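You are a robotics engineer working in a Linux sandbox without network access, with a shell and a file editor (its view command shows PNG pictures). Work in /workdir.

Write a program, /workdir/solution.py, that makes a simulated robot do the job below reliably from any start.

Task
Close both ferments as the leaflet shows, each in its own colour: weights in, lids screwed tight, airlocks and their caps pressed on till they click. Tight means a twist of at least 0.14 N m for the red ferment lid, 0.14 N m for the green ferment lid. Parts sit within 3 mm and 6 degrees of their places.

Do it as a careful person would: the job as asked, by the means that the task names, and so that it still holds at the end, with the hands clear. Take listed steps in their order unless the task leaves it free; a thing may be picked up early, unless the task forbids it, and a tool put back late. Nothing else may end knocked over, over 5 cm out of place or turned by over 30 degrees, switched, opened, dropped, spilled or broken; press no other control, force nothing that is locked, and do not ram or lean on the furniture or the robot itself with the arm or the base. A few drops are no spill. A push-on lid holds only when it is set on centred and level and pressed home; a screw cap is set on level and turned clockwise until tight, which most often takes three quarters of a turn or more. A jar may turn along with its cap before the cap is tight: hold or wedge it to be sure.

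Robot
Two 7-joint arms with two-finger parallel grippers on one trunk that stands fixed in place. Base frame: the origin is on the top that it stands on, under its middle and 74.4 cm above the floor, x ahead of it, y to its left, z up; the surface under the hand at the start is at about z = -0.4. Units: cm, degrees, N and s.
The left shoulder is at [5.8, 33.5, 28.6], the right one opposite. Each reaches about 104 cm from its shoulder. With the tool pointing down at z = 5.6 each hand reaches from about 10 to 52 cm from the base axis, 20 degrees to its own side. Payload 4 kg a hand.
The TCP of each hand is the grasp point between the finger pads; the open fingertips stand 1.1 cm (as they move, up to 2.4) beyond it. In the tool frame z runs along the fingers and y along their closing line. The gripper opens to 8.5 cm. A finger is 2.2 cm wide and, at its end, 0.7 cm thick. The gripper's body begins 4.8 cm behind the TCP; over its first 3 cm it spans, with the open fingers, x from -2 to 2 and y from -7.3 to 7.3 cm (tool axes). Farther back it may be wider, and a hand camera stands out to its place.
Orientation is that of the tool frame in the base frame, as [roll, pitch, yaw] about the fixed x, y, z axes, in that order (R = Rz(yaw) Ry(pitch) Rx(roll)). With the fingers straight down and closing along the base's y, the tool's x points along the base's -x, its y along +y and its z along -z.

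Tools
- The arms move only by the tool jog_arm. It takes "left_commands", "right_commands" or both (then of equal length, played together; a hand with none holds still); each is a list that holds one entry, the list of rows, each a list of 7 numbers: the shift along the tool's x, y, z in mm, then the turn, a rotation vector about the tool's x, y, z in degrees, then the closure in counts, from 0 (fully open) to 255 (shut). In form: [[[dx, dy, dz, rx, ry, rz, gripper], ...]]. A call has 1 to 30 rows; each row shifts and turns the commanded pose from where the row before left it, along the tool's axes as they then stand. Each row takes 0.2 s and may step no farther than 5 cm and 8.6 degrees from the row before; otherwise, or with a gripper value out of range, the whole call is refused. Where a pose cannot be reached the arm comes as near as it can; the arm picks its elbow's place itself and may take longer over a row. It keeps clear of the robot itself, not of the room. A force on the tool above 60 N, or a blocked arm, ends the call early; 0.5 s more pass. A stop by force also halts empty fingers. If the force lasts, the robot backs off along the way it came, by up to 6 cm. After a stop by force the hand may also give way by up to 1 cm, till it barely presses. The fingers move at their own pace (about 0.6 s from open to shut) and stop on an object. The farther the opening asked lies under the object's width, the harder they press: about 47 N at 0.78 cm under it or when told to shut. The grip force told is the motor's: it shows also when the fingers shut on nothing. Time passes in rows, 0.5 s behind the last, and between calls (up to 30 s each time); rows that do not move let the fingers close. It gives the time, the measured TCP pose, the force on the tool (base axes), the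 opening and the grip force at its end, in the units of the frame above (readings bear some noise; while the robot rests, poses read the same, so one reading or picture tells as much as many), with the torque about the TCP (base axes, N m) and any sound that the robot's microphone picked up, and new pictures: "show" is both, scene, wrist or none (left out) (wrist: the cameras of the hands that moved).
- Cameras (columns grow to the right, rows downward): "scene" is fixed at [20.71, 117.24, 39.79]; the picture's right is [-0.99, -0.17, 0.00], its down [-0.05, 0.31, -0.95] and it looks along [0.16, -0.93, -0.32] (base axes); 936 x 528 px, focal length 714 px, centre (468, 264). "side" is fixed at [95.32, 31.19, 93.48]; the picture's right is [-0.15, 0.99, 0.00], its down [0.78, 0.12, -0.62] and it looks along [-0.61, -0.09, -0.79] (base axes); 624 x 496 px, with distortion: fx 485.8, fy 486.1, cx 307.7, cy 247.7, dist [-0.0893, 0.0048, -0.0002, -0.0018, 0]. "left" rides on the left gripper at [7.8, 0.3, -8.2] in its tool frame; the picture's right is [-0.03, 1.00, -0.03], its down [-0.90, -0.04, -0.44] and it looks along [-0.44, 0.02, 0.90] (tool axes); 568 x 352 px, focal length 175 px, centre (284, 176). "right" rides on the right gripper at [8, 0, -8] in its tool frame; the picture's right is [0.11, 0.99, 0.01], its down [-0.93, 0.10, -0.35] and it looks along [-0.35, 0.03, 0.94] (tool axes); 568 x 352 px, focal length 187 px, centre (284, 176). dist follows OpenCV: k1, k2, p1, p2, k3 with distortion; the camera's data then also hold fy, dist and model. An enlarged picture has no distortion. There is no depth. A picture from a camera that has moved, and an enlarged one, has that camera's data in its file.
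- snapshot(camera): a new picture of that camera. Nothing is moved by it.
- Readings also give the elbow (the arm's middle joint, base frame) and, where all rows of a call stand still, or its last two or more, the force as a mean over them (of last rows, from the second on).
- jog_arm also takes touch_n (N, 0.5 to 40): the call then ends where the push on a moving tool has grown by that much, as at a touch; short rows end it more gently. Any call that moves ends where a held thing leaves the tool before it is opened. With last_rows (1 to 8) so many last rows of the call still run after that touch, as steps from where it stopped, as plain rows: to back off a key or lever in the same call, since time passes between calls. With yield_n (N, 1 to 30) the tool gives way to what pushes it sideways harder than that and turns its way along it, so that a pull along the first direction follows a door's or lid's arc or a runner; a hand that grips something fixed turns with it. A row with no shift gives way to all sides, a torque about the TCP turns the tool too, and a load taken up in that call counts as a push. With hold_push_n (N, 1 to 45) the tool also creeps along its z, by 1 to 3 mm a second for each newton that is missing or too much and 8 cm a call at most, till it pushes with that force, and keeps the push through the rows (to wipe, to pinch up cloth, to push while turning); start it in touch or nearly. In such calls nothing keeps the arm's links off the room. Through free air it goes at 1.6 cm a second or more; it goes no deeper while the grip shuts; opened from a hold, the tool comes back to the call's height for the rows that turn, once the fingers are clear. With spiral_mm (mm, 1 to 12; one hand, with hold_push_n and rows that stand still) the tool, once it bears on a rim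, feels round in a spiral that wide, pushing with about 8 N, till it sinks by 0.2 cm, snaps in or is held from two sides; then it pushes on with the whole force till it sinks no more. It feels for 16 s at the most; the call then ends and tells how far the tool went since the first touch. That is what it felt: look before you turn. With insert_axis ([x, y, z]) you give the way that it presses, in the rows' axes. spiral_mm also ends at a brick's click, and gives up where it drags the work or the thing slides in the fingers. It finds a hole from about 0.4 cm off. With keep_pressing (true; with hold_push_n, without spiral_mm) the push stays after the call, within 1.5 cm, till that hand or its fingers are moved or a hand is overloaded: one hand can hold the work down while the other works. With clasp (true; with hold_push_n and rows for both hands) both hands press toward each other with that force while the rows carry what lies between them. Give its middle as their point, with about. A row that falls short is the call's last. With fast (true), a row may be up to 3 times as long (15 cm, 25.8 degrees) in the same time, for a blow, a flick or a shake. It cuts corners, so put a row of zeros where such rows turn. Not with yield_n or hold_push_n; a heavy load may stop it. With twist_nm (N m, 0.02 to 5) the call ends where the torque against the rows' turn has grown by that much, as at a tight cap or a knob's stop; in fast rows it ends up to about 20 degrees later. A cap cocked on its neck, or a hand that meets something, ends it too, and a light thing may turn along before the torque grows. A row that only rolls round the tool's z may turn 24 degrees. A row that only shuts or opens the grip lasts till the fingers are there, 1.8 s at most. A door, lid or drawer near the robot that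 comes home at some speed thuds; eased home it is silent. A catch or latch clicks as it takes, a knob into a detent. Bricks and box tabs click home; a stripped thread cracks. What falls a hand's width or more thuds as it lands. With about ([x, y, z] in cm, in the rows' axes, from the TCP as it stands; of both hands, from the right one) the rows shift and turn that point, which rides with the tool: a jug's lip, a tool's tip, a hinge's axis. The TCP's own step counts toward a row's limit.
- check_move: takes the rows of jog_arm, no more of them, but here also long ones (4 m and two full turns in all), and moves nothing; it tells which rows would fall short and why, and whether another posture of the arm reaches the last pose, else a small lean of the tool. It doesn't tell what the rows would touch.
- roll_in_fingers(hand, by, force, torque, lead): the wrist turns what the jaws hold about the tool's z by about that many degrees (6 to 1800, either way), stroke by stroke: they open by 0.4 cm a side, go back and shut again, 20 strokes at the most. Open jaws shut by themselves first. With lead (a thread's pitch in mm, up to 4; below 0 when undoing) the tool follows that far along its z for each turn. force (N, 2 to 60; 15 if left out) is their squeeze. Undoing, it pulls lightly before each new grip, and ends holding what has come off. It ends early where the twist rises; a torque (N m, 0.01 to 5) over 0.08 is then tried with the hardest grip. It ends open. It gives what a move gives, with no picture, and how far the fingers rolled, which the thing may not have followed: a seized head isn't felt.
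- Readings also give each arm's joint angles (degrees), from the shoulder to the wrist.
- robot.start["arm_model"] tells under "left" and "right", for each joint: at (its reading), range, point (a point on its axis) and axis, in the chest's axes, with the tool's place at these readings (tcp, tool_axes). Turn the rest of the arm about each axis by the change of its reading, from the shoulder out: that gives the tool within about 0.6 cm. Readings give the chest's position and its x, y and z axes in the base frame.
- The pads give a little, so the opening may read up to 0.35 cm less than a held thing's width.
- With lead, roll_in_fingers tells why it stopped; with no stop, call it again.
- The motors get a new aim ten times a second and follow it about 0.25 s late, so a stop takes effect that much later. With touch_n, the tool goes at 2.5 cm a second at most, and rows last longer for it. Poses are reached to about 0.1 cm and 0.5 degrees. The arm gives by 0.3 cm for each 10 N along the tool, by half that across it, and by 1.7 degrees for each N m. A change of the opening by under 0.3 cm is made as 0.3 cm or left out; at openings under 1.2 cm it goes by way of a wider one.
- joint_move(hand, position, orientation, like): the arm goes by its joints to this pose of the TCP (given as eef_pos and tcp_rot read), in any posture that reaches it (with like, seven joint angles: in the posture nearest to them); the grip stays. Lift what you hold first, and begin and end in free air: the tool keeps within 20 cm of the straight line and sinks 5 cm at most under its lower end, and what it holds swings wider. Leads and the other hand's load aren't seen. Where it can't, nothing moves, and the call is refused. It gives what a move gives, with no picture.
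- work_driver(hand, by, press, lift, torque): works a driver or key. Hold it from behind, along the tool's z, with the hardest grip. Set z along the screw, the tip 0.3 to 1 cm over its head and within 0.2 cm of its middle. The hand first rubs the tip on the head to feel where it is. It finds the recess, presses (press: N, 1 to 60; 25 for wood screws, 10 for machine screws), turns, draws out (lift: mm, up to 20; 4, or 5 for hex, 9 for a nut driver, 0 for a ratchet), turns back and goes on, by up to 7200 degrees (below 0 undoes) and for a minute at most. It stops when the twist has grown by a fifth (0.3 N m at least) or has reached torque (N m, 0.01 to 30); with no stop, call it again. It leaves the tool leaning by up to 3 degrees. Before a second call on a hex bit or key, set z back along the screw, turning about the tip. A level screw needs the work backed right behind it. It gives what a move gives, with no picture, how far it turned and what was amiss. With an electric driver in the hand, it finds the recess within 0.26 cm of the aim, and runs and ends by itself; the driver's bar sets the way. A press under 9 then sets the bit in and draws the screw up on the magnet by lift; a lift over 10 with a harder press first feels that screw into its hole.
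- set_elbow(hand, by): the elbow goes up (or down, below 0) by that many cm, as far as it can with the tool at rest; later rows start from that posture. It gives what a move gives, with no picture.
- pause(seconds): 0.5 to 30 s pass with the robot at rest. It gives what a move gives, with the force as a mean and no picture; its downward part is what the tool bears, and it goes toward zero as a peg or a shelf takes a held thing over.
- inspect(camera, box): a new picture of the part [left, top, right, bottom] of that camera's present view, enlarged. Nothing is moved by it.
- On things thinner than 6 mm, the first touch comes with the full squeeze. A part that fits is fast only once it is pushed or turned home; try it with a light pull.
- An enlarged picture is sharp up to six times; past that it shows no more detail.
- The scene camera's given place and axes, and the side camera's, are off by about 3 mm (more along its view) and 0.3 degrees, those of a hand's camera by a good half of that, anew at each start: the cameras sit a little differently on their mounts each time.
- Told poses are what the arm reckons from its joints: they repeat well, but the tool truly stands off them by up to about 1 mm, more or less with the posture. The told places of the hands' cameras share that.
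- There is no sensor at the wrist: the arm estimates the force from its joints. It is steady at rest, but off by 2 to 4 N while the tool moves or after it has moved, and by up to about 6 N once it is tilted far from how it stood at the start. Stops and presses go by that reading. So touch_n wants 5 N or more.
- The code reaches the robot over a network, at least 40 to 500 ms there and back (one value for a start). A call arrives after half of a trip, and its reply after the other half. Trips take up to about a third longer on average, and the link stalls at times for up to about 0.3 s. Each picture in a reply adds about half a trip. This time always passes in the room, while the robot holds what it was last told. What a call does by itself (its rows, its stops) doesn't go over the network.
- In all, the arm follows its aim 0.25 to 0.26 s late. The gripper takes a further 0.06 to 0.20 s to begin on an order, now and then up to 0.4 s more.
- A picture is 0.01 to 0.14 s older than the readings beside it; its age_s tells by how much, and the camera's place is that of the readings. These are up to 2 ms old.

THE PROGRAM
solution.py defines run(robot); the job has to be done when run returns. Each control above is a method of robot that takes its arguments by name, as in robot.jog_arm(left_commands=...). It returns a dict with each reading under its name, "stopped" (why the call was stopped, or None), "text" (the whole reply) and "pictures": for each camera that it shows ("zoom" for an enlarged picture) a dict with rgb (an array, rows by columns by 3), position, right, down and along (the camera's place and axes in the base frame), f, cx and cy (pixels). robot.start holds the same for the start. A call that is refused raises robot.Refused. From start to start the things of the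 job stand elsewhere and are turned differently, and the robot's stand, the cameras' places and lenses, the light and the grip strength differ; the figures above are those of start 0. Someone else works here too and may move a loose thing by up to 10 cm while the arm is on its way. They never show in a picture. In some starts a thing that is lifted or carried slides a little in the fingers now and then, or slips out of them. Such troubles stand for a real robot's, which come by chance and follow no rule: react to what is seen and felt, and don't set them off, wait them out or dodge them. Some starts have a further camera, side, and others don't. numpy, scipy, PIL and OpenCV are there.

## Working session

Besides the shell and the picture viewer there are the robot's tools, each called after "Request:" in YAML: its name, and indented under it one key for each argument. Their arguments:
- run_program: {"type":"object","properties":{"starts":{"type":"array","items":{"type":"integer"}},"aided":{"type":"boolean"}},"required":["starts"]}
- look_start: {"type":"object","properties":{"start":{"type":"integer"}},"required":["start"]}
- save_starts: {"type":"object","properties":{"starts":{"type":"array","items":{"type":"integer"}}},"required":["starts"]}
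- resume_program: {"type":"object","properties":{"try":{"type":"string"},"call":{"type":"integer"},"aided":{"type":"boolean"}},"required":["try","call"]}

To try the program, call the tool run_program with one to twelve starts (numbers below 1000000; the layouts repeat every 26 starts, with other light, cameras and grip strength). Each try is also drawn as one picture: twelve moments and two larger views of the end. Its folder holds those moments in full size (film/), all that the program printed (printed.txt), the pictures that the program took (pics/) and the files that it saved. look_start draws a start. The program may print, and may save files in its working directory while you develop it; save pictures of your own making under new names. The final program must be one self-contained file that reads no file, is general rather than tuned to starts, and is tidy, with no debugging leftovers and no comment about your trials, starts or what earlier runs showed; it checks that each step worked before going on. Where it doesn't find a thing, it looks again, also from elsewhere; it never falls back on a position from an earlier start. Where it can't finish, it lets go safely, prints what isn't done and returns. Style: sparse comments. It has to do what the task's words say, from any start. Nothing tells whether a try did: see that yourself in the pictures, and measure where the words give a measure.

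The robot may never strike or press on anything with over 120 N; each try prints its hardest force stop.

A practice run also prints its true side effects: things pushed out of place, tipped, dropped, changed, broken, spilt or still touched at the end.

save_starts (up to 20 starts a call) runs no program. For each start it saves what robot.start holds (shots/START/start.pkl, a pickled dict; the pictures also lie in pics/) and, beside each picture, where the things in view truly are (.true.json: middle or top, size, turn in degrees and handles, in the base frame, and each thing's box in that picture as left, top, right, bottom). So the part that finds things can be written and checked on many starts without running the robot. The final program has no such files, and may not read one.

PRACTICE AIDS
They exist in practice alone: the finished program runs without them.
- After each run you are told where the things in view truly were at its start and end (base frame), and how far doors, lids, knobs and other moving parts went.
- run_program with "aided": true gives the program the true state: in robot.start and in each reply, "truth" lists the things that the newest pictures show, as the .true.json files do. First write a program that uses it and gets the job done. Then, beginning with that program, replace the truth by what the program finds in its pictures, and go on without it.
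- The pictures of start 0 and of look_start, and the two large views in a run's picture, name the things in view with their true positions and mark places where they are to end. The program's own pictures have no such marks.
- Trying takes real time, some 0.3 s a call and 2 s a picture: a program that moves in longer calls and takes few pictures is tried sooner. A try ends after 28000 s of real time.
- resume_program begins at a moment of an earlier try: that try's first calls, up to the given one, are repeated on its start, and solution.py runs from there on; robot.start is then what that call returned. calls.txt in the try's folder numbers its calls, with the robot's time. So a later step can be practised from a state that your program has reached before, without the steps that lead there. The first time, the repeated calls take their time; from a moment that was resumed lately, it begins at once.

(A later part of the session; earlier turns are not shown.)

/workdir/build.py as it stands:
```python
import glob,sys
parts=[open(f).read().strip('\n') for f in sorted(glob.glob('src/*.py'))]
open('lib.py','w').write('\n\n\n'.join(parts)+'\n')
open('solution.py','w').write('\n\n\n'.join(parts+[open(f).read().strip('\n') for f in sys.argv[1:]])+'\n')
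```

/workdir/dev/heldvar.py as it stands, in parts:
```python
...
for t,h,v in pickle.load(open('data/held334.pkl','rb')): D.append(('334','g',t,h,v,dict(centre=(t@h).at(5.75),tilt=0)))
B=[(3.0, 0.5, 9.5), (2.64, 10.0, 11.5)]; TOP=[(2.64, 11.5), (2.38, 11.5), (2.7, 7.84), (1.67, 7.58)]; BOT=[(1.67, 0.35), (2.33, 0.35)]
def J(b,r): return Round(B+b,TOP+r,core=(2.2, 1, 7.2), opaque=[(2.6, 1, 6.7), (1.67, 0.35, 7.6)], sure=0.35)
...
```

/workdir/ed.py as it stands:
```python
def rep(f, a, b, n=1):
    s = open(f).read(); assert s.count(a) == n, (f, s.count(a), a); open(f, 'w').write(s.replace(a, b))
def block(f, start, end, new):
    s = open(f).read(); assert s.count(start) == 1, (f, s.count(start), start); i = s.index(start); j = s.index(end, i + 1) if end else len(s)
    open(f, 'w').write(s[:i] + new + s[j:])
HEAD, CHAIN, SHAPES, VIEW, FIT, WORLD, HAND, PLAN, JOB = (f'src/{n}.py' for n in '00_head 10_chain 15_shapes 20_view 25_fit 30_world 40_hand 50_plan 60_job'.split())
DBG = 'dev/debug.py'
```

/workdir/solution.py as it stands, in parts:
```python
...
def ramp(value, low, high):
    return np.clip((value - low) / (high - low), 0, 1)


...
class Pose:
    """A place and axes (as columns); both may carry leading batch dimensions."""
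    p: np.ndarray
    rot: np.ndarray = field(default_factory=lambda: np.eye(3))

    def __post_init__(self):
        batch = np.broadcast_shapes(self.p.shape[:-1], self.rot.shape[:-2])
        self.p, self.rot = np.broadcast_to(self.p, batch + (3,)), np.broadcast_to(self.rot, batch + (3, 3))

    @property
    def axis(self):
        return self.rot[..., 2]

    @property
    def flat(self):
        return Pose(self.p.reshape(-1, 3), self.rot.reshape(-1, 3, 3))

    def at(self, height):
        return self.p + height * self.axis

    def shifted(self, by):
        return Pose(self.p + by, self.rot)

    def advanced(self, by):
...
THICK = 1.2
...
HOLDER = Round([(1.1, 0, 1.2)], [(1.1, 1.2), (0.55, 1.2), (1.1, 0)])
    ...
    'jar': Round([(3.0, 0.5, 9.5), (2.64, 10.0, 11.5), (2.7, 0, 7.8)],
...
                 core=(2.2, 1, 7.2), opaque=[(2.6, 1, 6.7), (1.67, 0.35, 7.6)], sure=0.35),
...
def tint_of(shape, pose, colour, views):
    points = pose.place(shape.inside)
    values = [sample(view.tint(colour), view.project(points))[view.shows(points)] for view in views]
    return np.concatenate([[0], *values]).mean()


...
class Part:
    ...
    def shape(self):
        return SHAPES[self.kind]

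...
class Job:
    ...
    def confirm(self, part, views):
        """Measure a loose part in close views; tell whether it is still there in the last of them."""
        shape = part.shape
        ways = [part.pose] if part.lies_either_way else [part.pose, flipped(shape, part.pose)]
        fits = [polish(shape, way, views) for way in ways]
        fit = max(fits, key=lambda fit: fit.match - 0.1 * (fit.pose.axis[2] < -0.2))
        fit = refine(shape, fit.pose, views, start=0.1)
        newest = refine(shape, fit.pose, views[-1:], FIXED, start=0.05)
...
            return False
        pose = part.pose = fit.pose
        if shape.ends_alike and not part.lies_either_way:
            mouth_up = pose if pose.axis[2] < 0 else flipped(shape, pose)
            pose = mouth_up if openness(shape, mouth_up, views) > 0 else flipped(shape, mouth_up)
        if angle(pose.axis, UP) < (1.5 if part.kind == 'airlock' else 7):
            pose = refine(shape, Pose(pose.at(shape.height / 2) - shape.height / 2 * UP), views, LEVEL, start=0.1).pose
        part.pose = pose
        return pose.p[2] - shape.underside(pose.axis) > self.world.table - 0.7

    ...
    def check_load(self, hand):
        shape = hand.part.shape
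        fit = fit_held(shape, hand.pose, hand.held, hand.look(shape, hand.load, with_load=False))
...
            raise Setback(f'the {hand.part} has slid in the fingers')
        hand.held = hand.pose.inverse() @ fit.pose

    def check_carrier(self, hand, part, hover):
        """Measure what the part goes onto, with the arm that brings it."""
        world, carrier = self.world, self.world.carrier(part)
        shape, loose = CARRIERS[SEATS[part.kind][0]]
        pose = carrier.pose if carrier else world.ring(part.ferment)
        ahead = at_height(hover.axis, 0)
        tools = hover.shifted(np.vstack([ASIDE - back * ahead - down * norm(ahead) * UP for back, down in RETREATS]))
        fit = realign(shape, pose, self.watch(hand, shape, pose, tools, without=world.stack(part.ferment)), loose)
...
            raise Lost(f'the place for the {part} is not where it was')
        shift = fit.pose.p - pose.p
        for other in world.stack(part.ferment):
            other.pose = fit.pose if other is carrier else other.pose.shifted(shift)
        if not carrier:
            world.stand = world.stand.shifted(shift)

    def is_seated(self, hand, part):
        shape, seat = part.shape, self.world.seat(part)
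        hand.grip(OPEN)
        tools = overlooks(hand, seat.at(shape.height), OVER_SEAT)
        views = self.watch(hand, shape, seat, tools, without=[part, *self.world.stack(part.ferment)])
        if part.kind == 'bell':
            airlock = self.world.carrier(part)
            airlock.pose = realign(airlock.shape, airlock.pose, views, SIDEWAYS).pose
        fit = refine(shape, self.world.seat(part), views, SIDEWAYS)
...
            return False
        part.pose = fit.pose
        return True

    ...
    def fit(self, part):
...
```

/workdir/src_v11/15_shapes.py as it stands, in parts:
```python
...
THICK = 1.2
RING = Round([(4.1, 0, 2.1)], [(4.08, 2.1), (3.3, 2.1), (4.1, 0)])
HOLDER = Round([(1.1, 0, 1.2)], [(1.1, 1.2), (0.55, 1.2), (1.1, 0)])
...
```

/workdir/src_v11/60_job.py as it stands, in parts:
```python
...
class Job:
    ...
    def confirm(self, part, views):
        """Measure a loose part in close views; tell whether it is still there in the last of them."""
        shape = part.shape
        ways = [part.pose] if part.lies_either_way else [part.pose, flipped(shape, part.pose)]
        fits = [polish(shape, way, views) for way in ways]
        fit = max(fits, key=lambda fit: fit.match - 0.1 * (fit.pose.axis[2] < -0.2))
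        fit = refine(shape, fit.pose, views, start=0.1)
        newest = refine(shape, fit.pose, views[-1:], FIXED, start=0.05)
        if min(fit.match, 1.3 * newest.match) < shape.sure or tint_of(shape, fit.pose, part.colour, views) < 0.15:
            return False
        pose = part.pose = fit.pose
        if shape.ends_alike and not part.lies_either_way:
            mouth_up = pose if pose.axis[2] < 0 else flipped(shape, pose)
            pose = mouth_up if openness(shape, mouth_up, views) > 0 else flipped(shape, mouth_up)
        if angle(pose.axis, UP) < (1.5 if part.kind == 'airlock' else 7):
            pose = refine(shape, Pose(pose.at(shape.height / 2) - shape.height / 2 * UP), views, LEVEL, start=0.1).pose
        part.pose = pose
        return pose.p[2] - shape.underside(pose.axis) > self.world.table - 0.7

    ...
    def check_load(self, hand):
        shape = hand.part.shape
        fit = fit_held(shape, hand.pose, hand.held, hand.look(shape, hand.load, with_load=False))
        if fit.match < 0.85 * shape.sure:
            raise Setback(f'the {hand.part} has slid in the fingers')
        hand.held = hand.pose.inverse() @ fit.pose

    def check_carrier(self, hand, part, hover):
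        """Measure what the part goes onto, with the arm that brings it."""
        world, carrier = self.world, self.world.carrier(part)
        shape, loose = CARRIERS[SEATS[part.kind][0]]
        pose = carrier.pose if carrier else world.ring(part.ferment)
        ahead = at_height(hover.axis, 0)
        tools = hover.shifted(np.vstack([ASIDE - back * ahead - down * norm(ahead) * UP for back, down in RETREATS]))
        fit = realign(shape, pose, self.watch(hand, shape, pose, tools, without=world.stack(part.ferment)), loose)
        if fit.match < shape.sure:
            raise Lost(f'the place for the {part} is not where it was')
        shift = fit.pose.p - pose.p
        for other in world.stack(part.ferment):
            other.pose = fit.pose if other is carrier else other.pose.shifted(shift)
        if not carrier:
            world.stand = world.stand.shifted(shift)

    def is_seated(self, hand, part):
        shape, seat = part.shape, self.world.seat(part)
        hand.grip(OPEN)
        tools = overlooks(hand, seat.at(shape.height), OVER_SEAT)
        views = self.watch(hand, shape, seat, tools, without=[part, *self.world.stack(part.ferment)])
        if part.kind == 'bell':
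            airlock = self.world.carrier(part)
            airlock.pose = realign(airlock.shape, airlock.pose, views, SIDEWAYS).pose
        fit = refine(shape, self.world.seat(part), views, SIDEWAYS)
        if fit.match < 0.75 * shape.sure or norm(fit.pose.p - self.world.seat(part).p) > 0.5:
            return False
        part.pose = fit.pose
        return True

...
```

```bash
cd /workdir && diff -rq src src_v11; cat > tmp/e.py <<'EOF'
from ed import *
rep(SHAPES, "[(4.08, 2.1), (3.3, 2.1), (4.1, 0)])", "[(4.08, 2.1), (3.3, 2.1), (4.1, 0)], sure=0.4)")
rep(SHAPES, "(1.67, 0.35), (2.33, 0.35)]", "(1.67, 0.35), (2.2, 0.5)]")
rep(WORLD, '''    @property
    def middle(self):''', '''    @property
    def strictness(self):
        """A faint outline has to do once clearer ones have been sought in vain."""
        return 1 - 0.2 * ramp(self.tries, 1, 4)

    @property
    def middle(self):''')
rep(JOB, '''        if min(fit.match, 1.3 * newest.match) < shape.sure or tint_of(shape, fit.pose, part.colour, views) < 0.15:
''', '''        faint = min(fit.match, 1.3 * newest.match) < part.strictness * shape.sure
        if faint or tint_of(shape, fit.pose, part.colour, views) < 0.15:
''')
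rep(JOB, "        if fit.match < 0.85 * shape.sure:\n", "        if fit.match < 0.85 * hand.part.strictness * shape.sure:\n")
rep(JOB, "        if fit.match < shape.sure:\n", "        if fit.match < part.strictness * shape.sure:\n")
rep(JOB, "        if fit.match < 0.75 * shape.sure or", "        if fit.match < 0.75 * part.strictness * shape.sure or")
EOF
./e && python3 build.py && diff -r src_v11 src; grep -n "def ramp" -A4 solution.py; md5sum solution.py; grep -nE "pickle|open\(|log\.txt" solution.py
```

```text
unused: [] long: [] lines 2008
diff -r src_v11/15_shapes.py src/15_shapes.py
112c112
< RING = Round([(4.1, 0, 2.1)], [(4.08, 2.1), (3.3, 2.1), (4.1, 0)])
---
> RING = Round([(4.1, 0, 2.1)], [(4.08, 2.1), (3.3, 2.1), (4.1, 0)], sure=0.4)
124c124
<                  [(2.64, 11.5), (2.38, 11.5), (2.7, 7.84), (1.67, 7.58), (1.67, 0.35), (2.33, 0.35)],
---
>                  [(2.64, 11.5), (2.38, 11.5), (2.7, 7.84), (1.67, 7.58), (1.67, 0.35), (2.2, 0.5)],
diff -r src_v11/30_world.py src/30_world.py
41a42,46
>     def strictness(self):
>         """A faint outline has to do once clearer ones have been sought in vain."""
>         return 1 - 0.2 * ramp(self.tries, 1, 4)
> 
>     @property
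diff -r src_v11/60_job.py src/60_job.py
153c153,154
<         if min(fit.match, 1.3 * newest.match) < shape.sure or tint_of(shape, fit.pose, part.colour, views) < 0.15:
---
>         faint = min(fit.match, 1.3 * newest.match) < part.strictness * shape.sure
>         if faint or tint_of(shape, fit.pose, part.colour, views) < 0.15:
181c182
<         if fit.match < 0.85 * shape.sure:
---
>         if fit.match < 0.85 * hand.part.strictness * shape.sure:
193c194
<         if fit.match < shape.sure:
---
>         if fit.match < part.strictness * shape.sure:
210c211
<         if fit.match < 0.75 * shape.sure or norm(fit.pose.p - self.world.seat(part).p) > 0.5:
---
>         if fit.match < 0.75 * part.strictness * shape.sure or norm(fit.pose.p - self.world.seat(part).p) > 0.5:
68:def ramp(value, low, high):
69-    return np.clip((value - low) / (high - low), 0, 1)
70-
71-
72-def frame(z, x):
fa57a036392a147e0a714921f50fff4e  solution.py
```

```bash
cd /workdir && cp -r src src_v12 && cp solution.py tmp/solution_v12.py
```

```text
(no output)
```

Request:
run_program:
  starts: [342,334,329]

```text
start 342: the program ran to its end; ended at 1151 s after 665 calls; force stops 0; side effects: none; picture: runs/068_start342/film.png
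truly, at the start (base frame, cm): ferment stand middle [23.1, -17.5, 0.8], turned -128.0 degrees; chilli jar middle [39.5, 12.6, 6.1], turned 118.0 degrees; pickle weight middle [25.1, 10.6, 1.8], turned 147.0 degrees; airlock bell middle [36.8, 26.7, 2.3], turned -82.0 degrees; gherkin jar middle [21.5, -61.8, 6.1], turned -112.0 degrees; pickle weight middle [12.6, -59.4, 1.8], turned -106.0 degrees; airlock bell middle [29.9, -47.3, 2.3], turned 45.0 degrees; red ferment lid middle [30.5, 22.5, 1.4], turned -102.0 degrees; red airlock middle [43.5, 31.2, 2.0], turned 68.0 degrees; red airlock cap middle [33.7, 34.9, 0.7], turned 129.0 degrees; green ferment lid middle [15.1, -50.8, 1.4], turned -106.0 degrees; green airlock middle [24.0, -53.4, 4.6], turned -106.0 degrees; green airlock cap middle [16.3, -39.1, 1.0], turned 112.0 degrees; ferment leaflet middle [61.6, 15.3, 12.4], turned -100.0 degrees; butter muslin middle [57.2, -19.9, 2.4], its own corners [[44.1, -17.7, 3.4], [53.2, -27.5, -0.4], [58.2, -31.3, 1.2], [57.0, -19.2, 5.7]], 28% lying open; gherkin board middle [19.3, -52.6, 0.4], turned -106.0 degrees
truly, at the end (base frame, cm): ferment stand middle [23.2, -17.5, 0.8], turned -128.0 degrees; chilli jar middle [26.7, -13.3, 6.4], turned 114.0 degrees; pickle weight middle [26.7, -13.3, 9.9], turned 85.0 degrees; airlock bell middle [26.7, -13.3, 16.8], turned -131.0 degrees; gherkin jar middle [20.1, -22.0, 6.4], turned -160.0 degrees; pickle weight middle [20.1, -22.0, 9.9], turned -4.0 degrees; airlock bell middle [20.0, -22.1, 16.8], turned 52.0 degrees; red ferment lid middle [26.7, -13.3, 11.9], turned 150.0 degrees; red airlock middle [26.7, -13.3, 16.0], turned 38.0 degrees; red airlock cap middle [26.7, -13.3, 20.0], turned -32.0 degrees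; green ferment lid middle [20.1, -22.0, 11.9], turned -77.0 degrees; green airlock middle [20.1, -22.0, 16.0], turned -69.0 degrees; green airlock cap middle [20.1, -22.0, 20.0], turned 178.0 degrees; address label middle [5.9, -98.0, 6.7], turned -102.0 degrees; gherkin board middle [19.3, -52.5, 0.4], turned -106.0 degrees
Both ferments are closed.

start 334: the program ran to its end; ended at 1056 s after 705 calls; force stops 0; side effects: none; picture: runs/068_start334/film.png
truly, at the start (base frame, cm): ferment stand middle [17.8, -11.1, 1.0], turned -107.0 degrees; chilli jar middle [35.7, 15.5, 6.3], turned 52.0 degrees; pickle weight middle [23.9, 19.0, 1.9], turned -173.0 degrees; airlock bell middle [33.9, 40.2, 2.4], turned 155.0 degrees; gherkin jar middle [24.5, -50.7, 6.3], turned -111.0 degrees; pickle weight middle [15.6, -48.6, 1.9], turned -105.0 degrees; airlock bell middle [28.9, -31.2, 2.4], turned 74.0 degrees; red ferment lid middle [31.3, 30.2, 1.5], turned -34.0 degrees; red airlock middle [41.5, 32.3, 2.1], turned -82.0 degrees; red airlock cap middle [30.0, 37.5, 1.2], turned -103.0 degrees; green ferment lid middle [17.9, -39.9, 1.5], turned -105.0 degrees; green airlock middle [26.8, -42.4, 4.8], turned -105.0 degrees; green airlock cap middle [20.1, -31.7, 1.2], turned -91.0 degrees; ferment leaflet middle [60.1, 21.1, 12.6], turned -97.0 degrees; butter muslin middle [56.2, -12.7, 2.5], its own corners [[43.2, -10.3, 3.2], [52.2, -20.3, -0.3], [57.2, -24.2, 1.3], [56.1, -12.1, 5.9]], 28% lying open; enamel tray middle [54.3, -16.0, 0.6], turned -90.0 degrees
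truly, at the end (base frame, cm): ferment stand middle [17.8, -11.1, 1.0], turned -107.0 degrees; chilli jar middle [19.8, -5.7, 6.6], turned 68.0 degrees; pickle weight middle [19.8, -5.7, 10.0], turned -169.0 degrees; airlock bell middle [19.9, -5.6, 16.9], turned 76.0 degrees; gherkin jar middle [16.6, -16.5, 6.6], turned -123.0 degrees; pickle weight middle [16.6, -16.4, 10.0], turned -28.0 degrees; airlock bell middle [16.6, -16.4, 16.9], turned 73.0 degrees; red ferment lid middle [19.8, -5.7, 12.0], turned 153.0 degrees; red airlock middle [19.8, -5.7, 16.1], turned 30.0 degrees; red airlock cap middle [19.8, -5.7, 20.1], turned -135.0 degrees; green ferment lid middle [16.6, -16.5, 12.0], turned 19.0 degrees; green airlock middle [16.6, -16.5, 16.1], turned -61.0 degrees; green airlock cap middle [16.6, -16.5, 20.1], turned -32.0 degrees; address label middle [8.4, -92.3, 6.8], turned -99.0 degrees; label feeder middle [11.0, -92.7, 3.1], turned -99.0 degrees
Both ferments are closed.

start 329: the program ran to its end; ended at 1078 s after 713 calls; force stops 0; side effects: none; picture: runs/068_start329/film.png
truly, at the start (base frame, cm): ferment stand middle [21.6, 1.8, 1.5], turned -63.0 degrees; chilli jar middle [43.1, 20.7, 2.8], turned 83.0 degrees; pickle weight middle [25.7, 23.9, 2.5], turned -115.0 degrees; airlock bell middle [27.4, 41.7, 3.0], turned 63.0 degrees; gherkin jar middle [24.6, -46.0, 6.8], turned -104.0 degrees; pickle weight middle [15.4, -45.1, 2.5], turned -98.0 degrees; airlock bell middle [29.1, -22.5, 0.9], turned 174.0 degrees; red ferment lid middle [27.3, 47.1, 1.8], turned -154.0 degrees; red airlock middle [20.9, 32.1, 2.7], turned -97.0 degrees; red airlock cap middle [39.9, 40.3, 1.4], turned 70.0 degrees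; green ferment lid middle [16.6, -36.2, 2.1], turned -98.0 degrees; green airlock middle [24.2, -27.4, 2.7], turned -111.0 degrees; green airlock cap middle [16.6, -26.3, 1.7], turned -126.0 degrees; butter muslin middle [55.3, -1.4, 3.0], its own corners [[42.6, 2.4, 3.7], [50.3, -8.6, 0.3], [55.1, -13.0, 1.8], [55.2, -0.8, 6.4]], 28% lying open; ferment leaflet middle [59.4, 32.2, 13.1], turned -88.0 degrees; enamel tray middle [53.0, -4.5, 1.1], turned -96.0 degrees
truly, at the end (base frame, cm): ferment stand middle [21.6, 1.8, 1.5], turned -63.0 degrees; chilli jar middle [19.4, 6.9, 7.1], turned -95.0 degrees; pickle weight middle [19.4, 6.9, 10.6], turned -116.0 degrees; airlock bell middle [19.4, 7.0, 17.5], turned 17.0 degrees; gherkin jar middle [24.3, -3.0, 7.1], turned 14.0 degrees; pickle weight middle [24.3, -3.0, 10.6], turned -55.0 degrees; airlock bell middle [24.2, -3.0, 17.5], turned 0.0 degrees; red ferment lid middle [19.4, 6.9, 12.6], turned -46.0 degrees; red airlock middle [19.4, 6.9, 16.6], turned 88.0 degrees; red airlock cap middle [19.4, 6.9, 20.6], turned -86.0 degrees; green ferment lid middle [24.3, -3.0, 12.6], turned 155.0 degrees; green airlock middle [24.3, -3.0, 16.6], turned -19.0 degrees; green airlock cap middle [24.3, -3.0, 20.6], turned -172.0 degrees; address label middle [10.1, -86.3, 7.4], turned -98.0 degrees; label feeder middle [12.7, -86.6, 3.6], turned -98.0 degrees; fruit leather box middle [-1.4, -78.6, 2.1], turned -94.0 degrees
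Setback: the red ferment's airlock has moved.
Both ferments are closed.
```

Request:
run_program:
  starts: [344,345,346,347,348,349,350,351,352]

```text
start 344: the program ran to its end; ended at 907 s after 638 calls; force stops 0; side effects: none; picture: runs/069_start344/film.png
truly, at the start (base frame, cm): ferment stand middle [23.6, -11.6, 0.9], turned -124.0 degrees; chilli jar middle [36.3, 18.6, 6.2], turned 89.0 degrees; pickle weight middle [26.3, 14.7, 1.9], turned -134.0 degrees; airlock bell middle [28.5, 35.7, 2.4], turned 94.0 degrees; gherkin jar middle [35.7, -52.7, 6.2], turned -95.0 degrees; pickle weight middle [26.5, -53.2, 1.9], turned -89.0 degrees; airlock bell middle [23.4, -35.4, 2.4], turned 147.0 degrees; red ferment lid middle [21.6, 22.7, 1.5], turned 92.0 degrees; red airlock middle [30.0, 22.4, 2.1], turned 0.0 degrees; red airlock cap middle [22.4, 34.0, 1.1], turned -77.0 degrees; green ferment lid middle [26.3, -44.2, 1.5], turned -89.0 degrees; green airlock middle [45.8, -42.4, 0.9], turned 141.0 degrees; green airlock cap middle [30.2, -33.7, 1.1], turned 84.0 degrees; butter muslin middle [60.4, -10.2, 2.5], its own corners [[47.3, -8.2, 3.2], [56.5, -17.9, -0.3], [61.5, -21.6, 1.3], [60.2, -9.6, 5.8]], 28% lying open; enamel tray middle [58.5, -13.6, 0.5], turned -88.0 degrees; ferment leaflet middle [58.0, 29.1, 12.5], turned -99.0 degrees
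truly, at the end (base frame, cm): ferment stand middle [23.6, -11.6, 0.9], turned -124.0 degrees; chilli jar middle [26.8, -7.0, 6.5], turned 84.0 degrees; pickle weight middle [26.7, -6.9, 10.0], turned -168.0 degrees; airlock bell middle [26.7, -7.1, 16.9], turned 62.0 degrees; gherkin jar middle [20.7, -16.2, 6.5], turned -61.0 degrees; pickle weight middle [20.6, -16.1, 10.0], turned -24.0 degrees; airlock bell middle [20.6, -16.2, 16.9], turned 172.0 degrees; red ferment lid middle [26.8, -7.0, 12.0], turned -17.0 degrees; red airlock middle [26.8, -7.0, 16.1], turned -20.0 degrees; red airlock cap middle [26.8, -7.0, 20.1], turned -36.0 degrees; green ferment lid middle [20.7, -16.2, 12.0], turned -101.0 degrees; green airlock middle [20.7, -16.2, 16.1], turned -106.0 degrees; green airlock cap middle [20.7, -16.2, 20.1], turned 109.0 degrees; address label middle [28.5, -96.7, 6.8], turned -89.0 degrees; fruit leather box middle [15.9, -91.0, 1.0], turned -85.0 degrees; little jam jar middle [5.4, -92.2, 2.7], turned -81.0 degrees
Both ferments are closed.

start 345: the program ran to its end; ended at 1650 s after 1103 calls; force stops 0; side effects: none; picture: runs/069_start345/film.png
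truly, at the start (base frame, cm): ferment stand middle [31.1, -8.4, 0.7], turned -107.0 degrees; chilli jar middle [41.7, 28.1, 4.4], turned 101.0 degrees; pickle weight middle [27.3, 21.8, 1.7], turned -131.0 degrees; airlock bell middle [28.1, 43.0, 2.2], turned 159.0 degrees; gherkin jar middle [43.2, -44.8, 6.0], turned -86.0 degrees; pickle weight middle [34.2, -46.6, 1.7], turned -80.0 degrees; airlock bell middle [34.6, -26.1, 2.2], turned 1.0 degrees; red ferment lid middle [20.4, 32.7, 1.3], turned -78.0 degrees; red airlock middle [27.1, 37.3, 1.9], turned -58.0 degrees; red airlock cap middle [30.4, -28.0, 0.9], turned 160.0 degrees; green ferment lid middle [32.7, -37.7, 1.3], turned -80.0 degrees; green airlock middle [41.8, -36.2, 4.5], turned -80.0 degrees; green airlock cap middle [18.3, 43.6, 0.9], turned -50.0 degrees; ferment leaflet middle [51.7, 40.0, 12.3], turned -75.0 degrees; butter muslin middle [59.1, 6.5, 2.3], its own corners [[45.9, 5.1, 3.0], [57.3, -2.0, -0.5], [63.2, -4.3, 1.1], [58.7, 7.1, 5.6]], 28% lying open; enamel tray middle [58.1, 2.8, 0.3], turned -74.0 degrees
truly, at the end (base frame, cm): ferment stand middle [31.2, -8.3, 0.7], turned -107.0 degrees; chilli jar middle [33.2, -2.9, 6.3], turned 49.0 degrees; pickle weight middle [33.2, -3.0, 9.8], turned 177.0 degrees; airlock bell middle [33.2, -2.9, 16.7], turned 104.0 degrees; gherkin jar middle [29.7, -13.7, 6.3], turned 139.0 degrees; pickle weight middle [29.8, -13.6, 9.8], turned 151.0 degrees; airlock bell middle [29.7, -13.8, 16.7], turned 24.0 degrees; red ferment lid middle [33.2, -2.9, 11.8], turned 154.0 degrees; red airlock middle [33.2, -2.9, 15.9], turned -56.0 degrees; red airlock cap middle [33.2, -2.9, 19.9], turned -172.0 degrees; green ferment lid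 middle [29.7, -13.7, 11.8], turned -122.0 degrees; green airlock middle [29.7, -13.7, 15.9], turned -52.0 degrees; green airlock cap middle [29.7, -13.7, 19.9], turned -112.0 degrees; fruit leather box middle [29.3, -79.1, 3.6], turned -128.0 degrees; little jam jar middle [18.9, -88.2, 2.5], turned -72.0 degrees; address label middle [42.4, -89.3, 6.6], turned -80.0 degrees
Setback: the green ferment's airlock is not in sight.
Setback: the green ferment's airlock is not where it was.
Setback: no free way for the right hand.
Both ferments are closed.

start 346: the program ran to its end; ended at 1167 s after 741 calls; force stops 0; side effects: none; picture: runs/069_start346/film.png
truly, at the start (base frame, cm): ferment stand middle [22.6, 0.7, 0.8], turned -55.0 degrees; chilli jar middle [17.6, 39.2, 6.1], turned -94.0 degrees; pickle weight middle [21.0, 19.8, 1.4], turned -2.0 degrees; airlock bell middle [20.2, 48.4, 0.2], turned 176.0 degrees; gherkin jar middle [35.7, -43.7, 6.1], turned -90.0 degrees; pickle weight middle [26.5, -44.9, 1.8], turned -84.0 degrees; airlock bell middle [38.5, -37.8, 2.3], turned -82.0 degrees; red ferment lid middle [17.0, 28.6, 1.4], turned 119.0 degrees; red airlock middle [31.9, 26.7, 1.9], turned 130.0 degrees; red airlock cap middle [32.9, 32.7, 0.6], turned 14.0 degrees; green ferment lid middle [25.6, -36.0, 1.4], turned -84.0 degrees; green airlock middle [34.8, -35.0, 4.6], turned -84.0 degrees; green airlock cap middle [21.5, -25.9, 1.0], turned 67.0 degrees; ferment leaflet middle [50.7, 31.1, 12.4], turned -81.0 degrees; butter muslin middle [50.9, -3.1, 2.3], its own corners [[37.7, -2.7, 2.9], [48.0, -11.2, -0.4], [53.5, -14.3, 1.2], [50.6, -2.5, 5.7]], 29% lying open; enamel tray middle [49.5, -6.6,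 0.4], turned -81.0 degrees
truly, at the end (base frame, cm): ferment stand middle [22.7, 0.7, 0.8], turned -55.0 degrees; chilli jar middle [19.6, 5.5, 6.4], turned -174.0 degrees; pickle weight middle [19.5, 5.5, 9.9], turned -114.0 degrees; airlock bell middle [19.6, 5.6, 16.8], turned -22.0 degrees; gherkin jar middle [26.2, -3.6, 6.4], turned -32.0 degrees; pickle weight middle [26.3, -3.7, 9.9], turned -41.0 degrees; airlock bell middle [26.2, -3.7, 16.8], turned -26.0 degrees; red ferment lid middle [19.6, 5.5, 11.9], turned 39.0 degrees; red airlock middle [19.6, 5.5, 15.9], turned 23.0 degrees; red airlock cap middle [19.6, 5.5, 20.0], turned 65.0 degrees; green ferment lid middle [26.2, -3.6, 11.9], turned -159.0 degrees; green airlock middle [26.2, -3.6, 15.9], turned -33.0 degrees; green airlock cap middle [26.2, -3.6, 20.0], turned 57.0 degrees; address label middle [32.0, -88.1, 6.7], turned -84.0 degrees; fruit leather box middle [19.0, -83.4, 0.9], turned -80.0 degrees; little jam jar middle [8.6, -85.5, 2.6], turned -76.0 degrees
Both ferments are closed.

start 347: the program ran to its end; ended at 1118 s after 730 calls; force stops 0; side effects: none; picture: runs/069_start347/film.png
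truly, at the start (base frame, cm): ferment stand middle [23.1, -9.9, 1.0], turned -65.0 degrees; chilli jar middle [21.4, 17.1, 6.3], turned -2.0 degrees; pickle weight middle [31.1, 35.9, 2.0], turned 109.0 degrees; airlock bell middle [39.8, 32.6, 0.4], turned -88.0 degrees; gherkin jar middle [39.1, -53.4, 6.3], turned -88.0 degrees; pickle weight middle [30.0, -55.0, 2.0], turned -82.0 degrees; airlock bell middle [30.0, -35.1, 2.5], turned -111.0 degrees; red ferment lid middle [23.2, 27.6, 1.6], turned -89.0 degrees; red airlock middle [33.8, 21.9, 2.2], turned -112.0 degrees; red airlock cap middle [24.2, 35.5, 1.2], turned -78.0 degrees; green ferment lid middle [28.7, -46.1, 1.6], turned -82.0 degrees; green airlock middle [48.4, -29.7, 1.0], turned -135.0 degrees; green airlock cap middle [23.5, -36.9, 1.2], turned -131.0 degrees; ferment leaflet middle [59.1, 30.1, 12.6], turned -81.0 degrees; enamel tray middle [52.2, -10.7, 0.6], turned -71.0 degrees; butter muslin middle [53.0, -7.0, 2.5], its own corners [[39.9, -8.9, 3.3], [51.5, -15.6, -0.2], [57.6, -17.6, 1.4], [52.7, -6.5, 5.9]], 28% lying open
truly, at the end (base frame, cm): ferment stand middle [23.1, -9.9, 1.0], turned -65.0 degrees; chilli jar middle [20.9, -4.6, 6.6], turned 3.0 degrees; pickle weight middle [20.8, -4.5, 10.1], turned 38.0 degrees; airlock bell middle [20.8, -4.6, 17.0], turned 84.0 degrees; gherkin jar middle [25.7, -14.7, 6.6], turned -19.0 degrees; pickle weight middle [25.7, -14.7, 10.1], turned -13.0 degrees; airlock bell middle [25.6, -14.6, 17.0], turned -101.0 degrees; red ferment lid middle [20.9, -4.6, 12.1], turned -154.0 degrees; red airlock middle [20.9, -4.6, 16.1], turned -8.0 degrees; red airlock cap middle [20.9, -4.6, 20.2], turned -143.0 degrees; green ferment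 lid middle [25.7, -14.7, 12.1], turned -86.0 degrees; green airlock middle [25.7, -14.7, 16.1], turned -24.0 degrees; green airlock cap middle [25.7, -14.7, 20.2], turned -75.0 degrees; fruit leather box middle [19.6, -90.3, 1.6], turned -82.0 degrees; address label middle [32.5, -95.5, 6.9], turned -86.0 degrees; little jam jar middle [9.2, -92.0, 2.8], turned -78.0 degrees
Setback: no free way for the left hand.
Both ferments are closed.

start 348: the program ran to its end; ended at 846 s after 610 calls; force stops 0; side effects: none; picture: runs/069_start348/film.png
truly, at the start (base frame, cm): ferment stand middle [31.7, 20.0, 1.2], turned -107.0 degrees; chilli jar middle [43.4, 41.9, 6.5], turned -85.0 degrees; pickle weight middle [28.5, 40.5, 1.8], turned 89.0 degrees; airlock bell middle [46.5, 60.9, 2.7], turned -140.0 degrees; gherkin jar middle [30.7, -27.6, 6.5], turned -102.0 degrees; pickle weight middle [37.5, -13.9, 1.7], turned 73.0 degrees; airlock bell middle [30.3, -7.9, 2.7], turned 60.0 degrees; red ferment lid middle [34.9, 51.2, 1.8], turned -94.0 degrees; red airlock middle [37.3, 38.9, 2.4], turned -59.0 degrees; red airlock cap middle [39.4, 61.2, 1.4], turned 68.0 degrees; green ferment lid middle [22.4, -18.0, 1.8], turned -96.0 degrees; green airlock middle [31.6, -18.9, 5.0], turned -96.0 degrees; green airlock cap middle [23.8, -8.2, 1.4], turned -100.0 degrees; chilli board middle [39.3, 50.4, 0.8], turned -94.0 degrees; ferment leaflet middle [69.2, 46.5, 12.8], turned -93.0 degrees; gherkin board middle [26.8, -18.9, 0.8], turned -96.0 degrees
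truly, at the end (base frame, cm): ferment stand middle [31.8, 20.0, 1.2], turned -107.0 degrees; chilli jar middle [33.8, 25.4, 6.8], turned -160.0 degrees; pickle weight middle [33.8, 25.4, 10.3], turned 89.0 degrees; airlock bell middle [33.9, 25.4, 17.2], turned 179.0 degrees; gherkin jar middle [30.6, 14.6, 6.8], turned -106.0 degrees; pickle weight middle [30.6, 14.5, 10.3], turned 37.0 degrees; airlock bell middle [30.5, 14.6, 17.2], turned 86.0 degrees; red ferment lid middle [33.8, 25.4, 12.3], turned 102.0 degrees; red airlock middle [33.8, 25.4, 16.3], turned 60.0 degrees; red airlock cap middle [33.8, 25.4, 20.4], turned 28.0 degrees; green ferment lid middle [30.6, 14.6, 12.3], turned 156.0 degrees; green airlock middle [30.6, 14.6, 16.3], turned -67.0 degrees; green airlock cap middle [30.6, 14.6, 20.4], turned -56.0 degrees; address label middle [13.1, -68.2, 7.1], turned -101.0 degrees; label feeder middle [15.7, -68.7, 3.3], turned -101.0 degrees; mint tea caddy middle [-0.7, -71.2, 3.1], turned -111.0 degrees
Both ferments are closed.

start 349: the program ran to its end; ended at 1003 s after 604 calls; force stops 0; side effects: none; picture: runs/069_start349/film.png
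truly, at the start (base frame, cm): ferment stand middle [31.7, 21.1, 1.2], turned -68.0 degrees; chilli jar middle [52.4, 39.8, 4.9], turned -21.0 degrees; pickle weight middle [31.8, 39.7, 1.8], turned 132.0 degrees; airlock bell middle [39.4, 59.0, 2.6], turned -61.0 degrees; gherkin jar middle [31.9, -24.9, 6.5], turned -101.0 degrees; pickle weight middle [22.7, -24.4, 2.1], turned -95.0 degrees; airlock bell middle [32.1, -6.4, 2.6], turned 104.0 degrees; red ferment lid middle [35.1, 62.3, 1.7], turned 55.0 degrees; red airlock middle [20.9, 51.6, 1.1], turned -9.0 degrees; red airlock cap middle [47.4, 59.0, 1.4], turned 159.0 degrees; green ferment lid middle [23.5, -15.5, 1.7], turned -95.0 degrees; green airlock middle [42.3, -11.7, 1.1], turned -5.0 degrees; green airlock cap middle [36.6, -18.3, 1.4], turned -4.0 degrees; ferment leaflet middle [65.5, 48.7, 12.8], turned -94.0 degrees; chilli board middle [38.7, 52.2, 0.7], turned -99.0 degrees; butter muslin middle [59.2, 14.6, 2.7], its own corners [[46.3, 17.5, 3.4], [54.8, 7.2, 0.0], [59.7, 3.1, 1.5], [59.0, 15.2, 6.0]], 28% lying open
truly, at the end (base frame, cm): ferment stand middle [31.7, 21.1, 1.2], turned -69.0 degrees; chilli jar middle [30.0, 26.6, 6.8], turned -169.0 degrees; pickle weight middle [30.0, 26.7, 10.2], turned 7.0 degrees; airlock bell middle [29.9, 26.6, 17.2], turned -113.0 degrees; gherkin jar middle [34.1, 16.2, 6.8], turned -105.0 degrees; pickle weight middle [34.2, 16.2, 10.2], turned -129.0 degrees; airlock bell middle [34.2, 16.2, 17.2], turned 127.0 degrees; red ferment lid middle [30.0, 26.6, 12.3], turned -61.0 degrees; red airlock middle [30.0, 26.6, 16.3], turned -5.0 degrees; red airlock cap middle [30.0, 26.6, 20.3], turned 75.0 degrees; green ferment lid middle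 [34.1, 16.2, 12.3], turned 174.0 degrees; green airlock middle [34.1, 16.2, 16.3], turned 22.0 degrees; green airlock cap middle [34.1, 16.2, 20.3], turned 33.0 degrees; address label middle [16.2, -68.3, 7.0], turned -99.0 degrees; label feeder middle [18.8, -68.7, 3.3], turned -99.0 degrees; mint tea caddy middle [2.5, -71.7, 3.0], turned -109.0 degrees
Both ferments are closed.

start 350: the program ran to its end; ended at 997 s after 661 calls; force stops 0; side effects: none; picture: runs/069_start350/film.png
truly, at the start (base frame, cm): ferment stand middle [24.0, -13.1, 1.5], turned -102.0 degrees; chilli jar middle [36.2, 14.8, 6.8], turned 81.0 degrees; pickle weight middle [27.6, 12.9, 2.5], turned -95.0 degrees; airlock bell middle [40.7, 35.5, 0.9], turned -7.0 degrees; gherkin jar middle [29.1, -57.7, 6.8], turned -102.0 degrees; pickle weight middle [20.0, -57.1, 2.5], turned -96.0 degrees; airlock bell middle [33.8, -45.8, 3.0], turned 23.0 degrees; red ferment lid middle [27.0, 22.7, 2.1], turned -72.0 degrees; red airlock middle [35.9, 24.9, 2.7], turned -60.0 degrees; red airlock cap middle [28.6, 31.9, 1.7], turned 34.0 degrees; green ferment lid middle [20.8, -48.2, 2.1], turned -96.0 degrees; green airlock middle [29.1, -40.0, 2.7], turned -66.0 degrees; green airlock cap middle [18.6, -37.9, 1.7], turned 102.0 degrees; ferment leaflet middle [60.4, 18.1, 13.1], turned -96.0 degrees; butter muslin middle [53.5, -16.6, 3.1], its own corners [[41.3, -11.4, 3.8], [47.8, -23.1, 0.3], [51.9, -28.0, 1.9], [53.5, -15.9, 6.4]], 28% lying open; chilli board middle [32.8, 21.0, 1.1], turned -95.0 degrees
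truly, at the end (base frame, cm): ferment stand middle [24.1, -13.1, 1.5], turned -102.0 degrees; chilli jar middle [25.5, -7.6, 7.1], turned 83.0 degrees; pickle weight middle [25.4, -7.6, 10.6], turned -122.0 degrees; airlock bell middle [25.5, -7.6, 17.5], turned -149.0 degrees; gherkin jar middle [23.3, -18.5, 7.1], turned -66.0 degrees; pickle weight middle [23.3, -18.5, 10.6], turned -13.0 degrees; airlock bell middle [23.3, -18.4, 17.5], turned 101.0 degrees; red ferment lid middle [25.5, -7.6, 12.6], turned 156.0 degrees; red airlock middle [25.5, -7.6, 16.6], turned 37.0 degrees; red airlock cap middle [25.5, -7.6, 20.7], turned 21.0 degrees; green ferment lid middle [23.3, -18.5, 12.6], turned -120.0 degrees; green airlock middle [23.3, -18.5, 16.6], turned -39.0 degrees; green airlock cap middle [23.3, -18.5, 20.7], turned 164.0 degrees; address label middle [16.7, -100.5, 7.4], turned -96.0 degrees
Both ferments are closed.

start 351: the program ran to its end; ended at 1171 s after 720 calls; force stops 0; side effects: none; picture: runs/069_start351/film.png
truly, at the start (base frame, cm): ferment stand middle [30.5, -15.3, 1.3], turned -101.0 degrees; chilli jar middle [32.3, 26.4, 6.6], turned -91.0 degrees; pickle weight middle [20.4, 15.4, 2.2], turned -158.0 degrees; airlock bell middle [12.7, 15.5, 0.6], turned 90.0 degrees; gherkin jar middle [37.2, -54.7, 6.6], turned -93.0 degrees; pickle weight middle [28.0, -55.5, 2.2], turned -87.0 degrees; airlock bell middle [33.6, -36.3, 2.7], turned 38.0 degrees; red ferment lid middle [20.7, 31.0, 1.8], turned 17.0 degrees; red airlock middle [28.4, 36.6, 2.4], turned -66.0 degrees; red airlock cap middle [19.3, 37.2, 1.5], turned 101.0 degrees; green ferment lid middle [27.5, -46.5, 1.8], turned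 -87.0 degrees; green airlock middle [36.7, -46.0, 5.1], turned -87.0 degrees; green airlock cap middle [27.0, -38.0, 1.5], turned -87.0 degrees; blue t-shirt middle [62.4, -42.4, 3.3], its own corners (two of the hem, then the upper outer ends) [[68.0, -42.2, -0.2], [65.8, -45.2, 2.2], [58.7, -39.9, -0.2], [64.6, -48.9, -0.3]], the middle of its top edge [56.8, -45.3, -0.2], 18% lying open; butter muslin middle [59.7, -7.8, 2.8], its own corners [[46.4, -7.9, 3.5], [57.1, -16.0, 0.0], [63.0, -18.8, 1.6], [59.4, -7.2, 6.1]], 28% lying open; enamel tray middle [58.4, -11.4, 0.9], turned -78.0 degrees
truly, at the end (base frame, cm): ferment stand middle [30.6, -15.3, 1.3], turned -101.0 degrees; chilli jar middle [31.9, -9.7, 6.9], turned 157.0 degrees; pickle weight middle [31.8, -9.7, 10.3], turned 168.0 degrees; airlock bell middle [31.8, -9.7, 17.2], turned -69.0 degrees; gherkin jar middle [29.7, -20.8, 6.9], turned -42.0 degrees; pickle weight middle [29.7, -20.8, 10.3], turned -35.0 degrees; airlock bell middle [29.6, -20.8, 17.2], turned 42.0 degrees; red ferment lid middle [31.9, -9.7, 12.3], turned -92.0 degrees; red airlock middle [31.9, -9.7, 16.4], turned -50.0 degrees; red airlock cap middle [31.9, -9.7, 20.4], turned 135.0 degrees; green ferment lid middle [29.7, -20.8, 12.3], turned -145.0 degrees; green airlock middle [29.7, -20.8, 16.4], turned -38.0 degrees; green airlock cap middle [29.7, -20.8, 20.4], turned -41.0 degrees; address label middle [33.2, -96.7, 7.1], turned -84.0 degrees; little jam jar middle [9.8, -94.2, 3.0], turned -76.0 degrees
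Setback: the red ferment's jar slipped out.
Setback: the red ferment's lid is not where it was.
Both ferments are closed.

start 352: the program ran to its end; ended at 1136 s after 778 calls; force stops 0; side effects: none; picture: runs/069_start352/film.png
truly, at the start (base frame, cm): ferment stand middle [20.6, 9.0, 1.5], turned -51.0 degrees; chilli jar middle [25.9, 41.9, 6.8], turned 102.0 degrees; pickle weight middle [18.0, 40.1, 2.5], turned 165.0 degrees; airlock bell middle [24.4, 60.3, 3.0], turned 146.0 degrees; gherkin jar middle [41.7, -24.8, 6.8], turned -79.0 degrees; pickle weight middle [32.9, -27.7, 2.5], turned -73.0 degrees; airlock bell middle [42.0, -11.7, 3.0], turned -38.0 degrees; red ferment lid middle [20.0, 50.1, 2.1], turned 1.0 degrees; red airlock middle [28.0, 50.7, 2.7], turned -54.0 degrees; red airlock cap middle [12.1, 58.7, 1.7], turned -73.0 degrees; green ferment lid middle [30.4, -19.0, 2.1], turned -73.0 degrees; green airlock middle [39.2, -16.4, 5.3], turned -73.0 degrees; green airlock cap middle [24.3, -11.7, 1.7], turned 142.0 degrees; ferment leaflet middle [49.9, 54.9, 13.1], turned -83.0 degrees; chilli board middle [19.1, 50.9, 1.1], turned -78.0 degrees; butter muslin middle [52.6, 19.0, 3.0], its own corners [[39.3, 19.0, 3.7], [50.0, 10.8, 0.3], [55.5, 8.0, 1.8], [52.4, 19.6, 6.5]], 28% lying open
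truly, at the end (base frame, cm): ferment stand middle [20.6, 9.0, 1.5], turned -51.0 degrees; chilli jar middle [17.5, 13.5, 7.1], turned 11.0 degrees; pickle weight middle [17.4, 13.5, 10.6], turned 107.0 degrees; airlock bell middle [17.4, 13.5, 17.5], turned 30.0 degrees; gherkin jar middle [24.5, 4.9, 7.1], turned -64.0 degrees; pickle weight middle [24.5, 4.9, 10.6], turned -68.0 degrees; airlock bell middle [24.4, 4.9, 17.5], turned -37.0 degrees; red ferment lid middle [17.5, 13.5, 12.6], turned -176.0 degrees; red airlock middle [17.5, 13.5, 16.6], turned 120.0 degrees; red airlock cap middle [17.5, 13.5, 20.7], turned 129.0 degrees; green ferment lid middle [24.5, 4.9, 12.6], turned -143.0 degrees; green airlock middle [24.5, 4.9, 16.6], turned -64.0 degrees; green airlock cap middle [24.5, 4.9, 20.7], turned -179.0 degrees; little jam jar middle [16.8, -69.5, 3.3], turned -70.0 degrees; little honey jar middle [18.5, -80.4, 3.3], turned -70.0 degrees; mint tea caddy middle [28.7, -77.8, 3.4], turned -88.0 degrees
Setback: the red ferment's airlock is not where it was.
Setback: no way to take the red ferment's airlock.
Setback: no way to take the red ferment's airlock.
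Setback: the red ferment's airlock slipped out.
Both ferments are closed.
```

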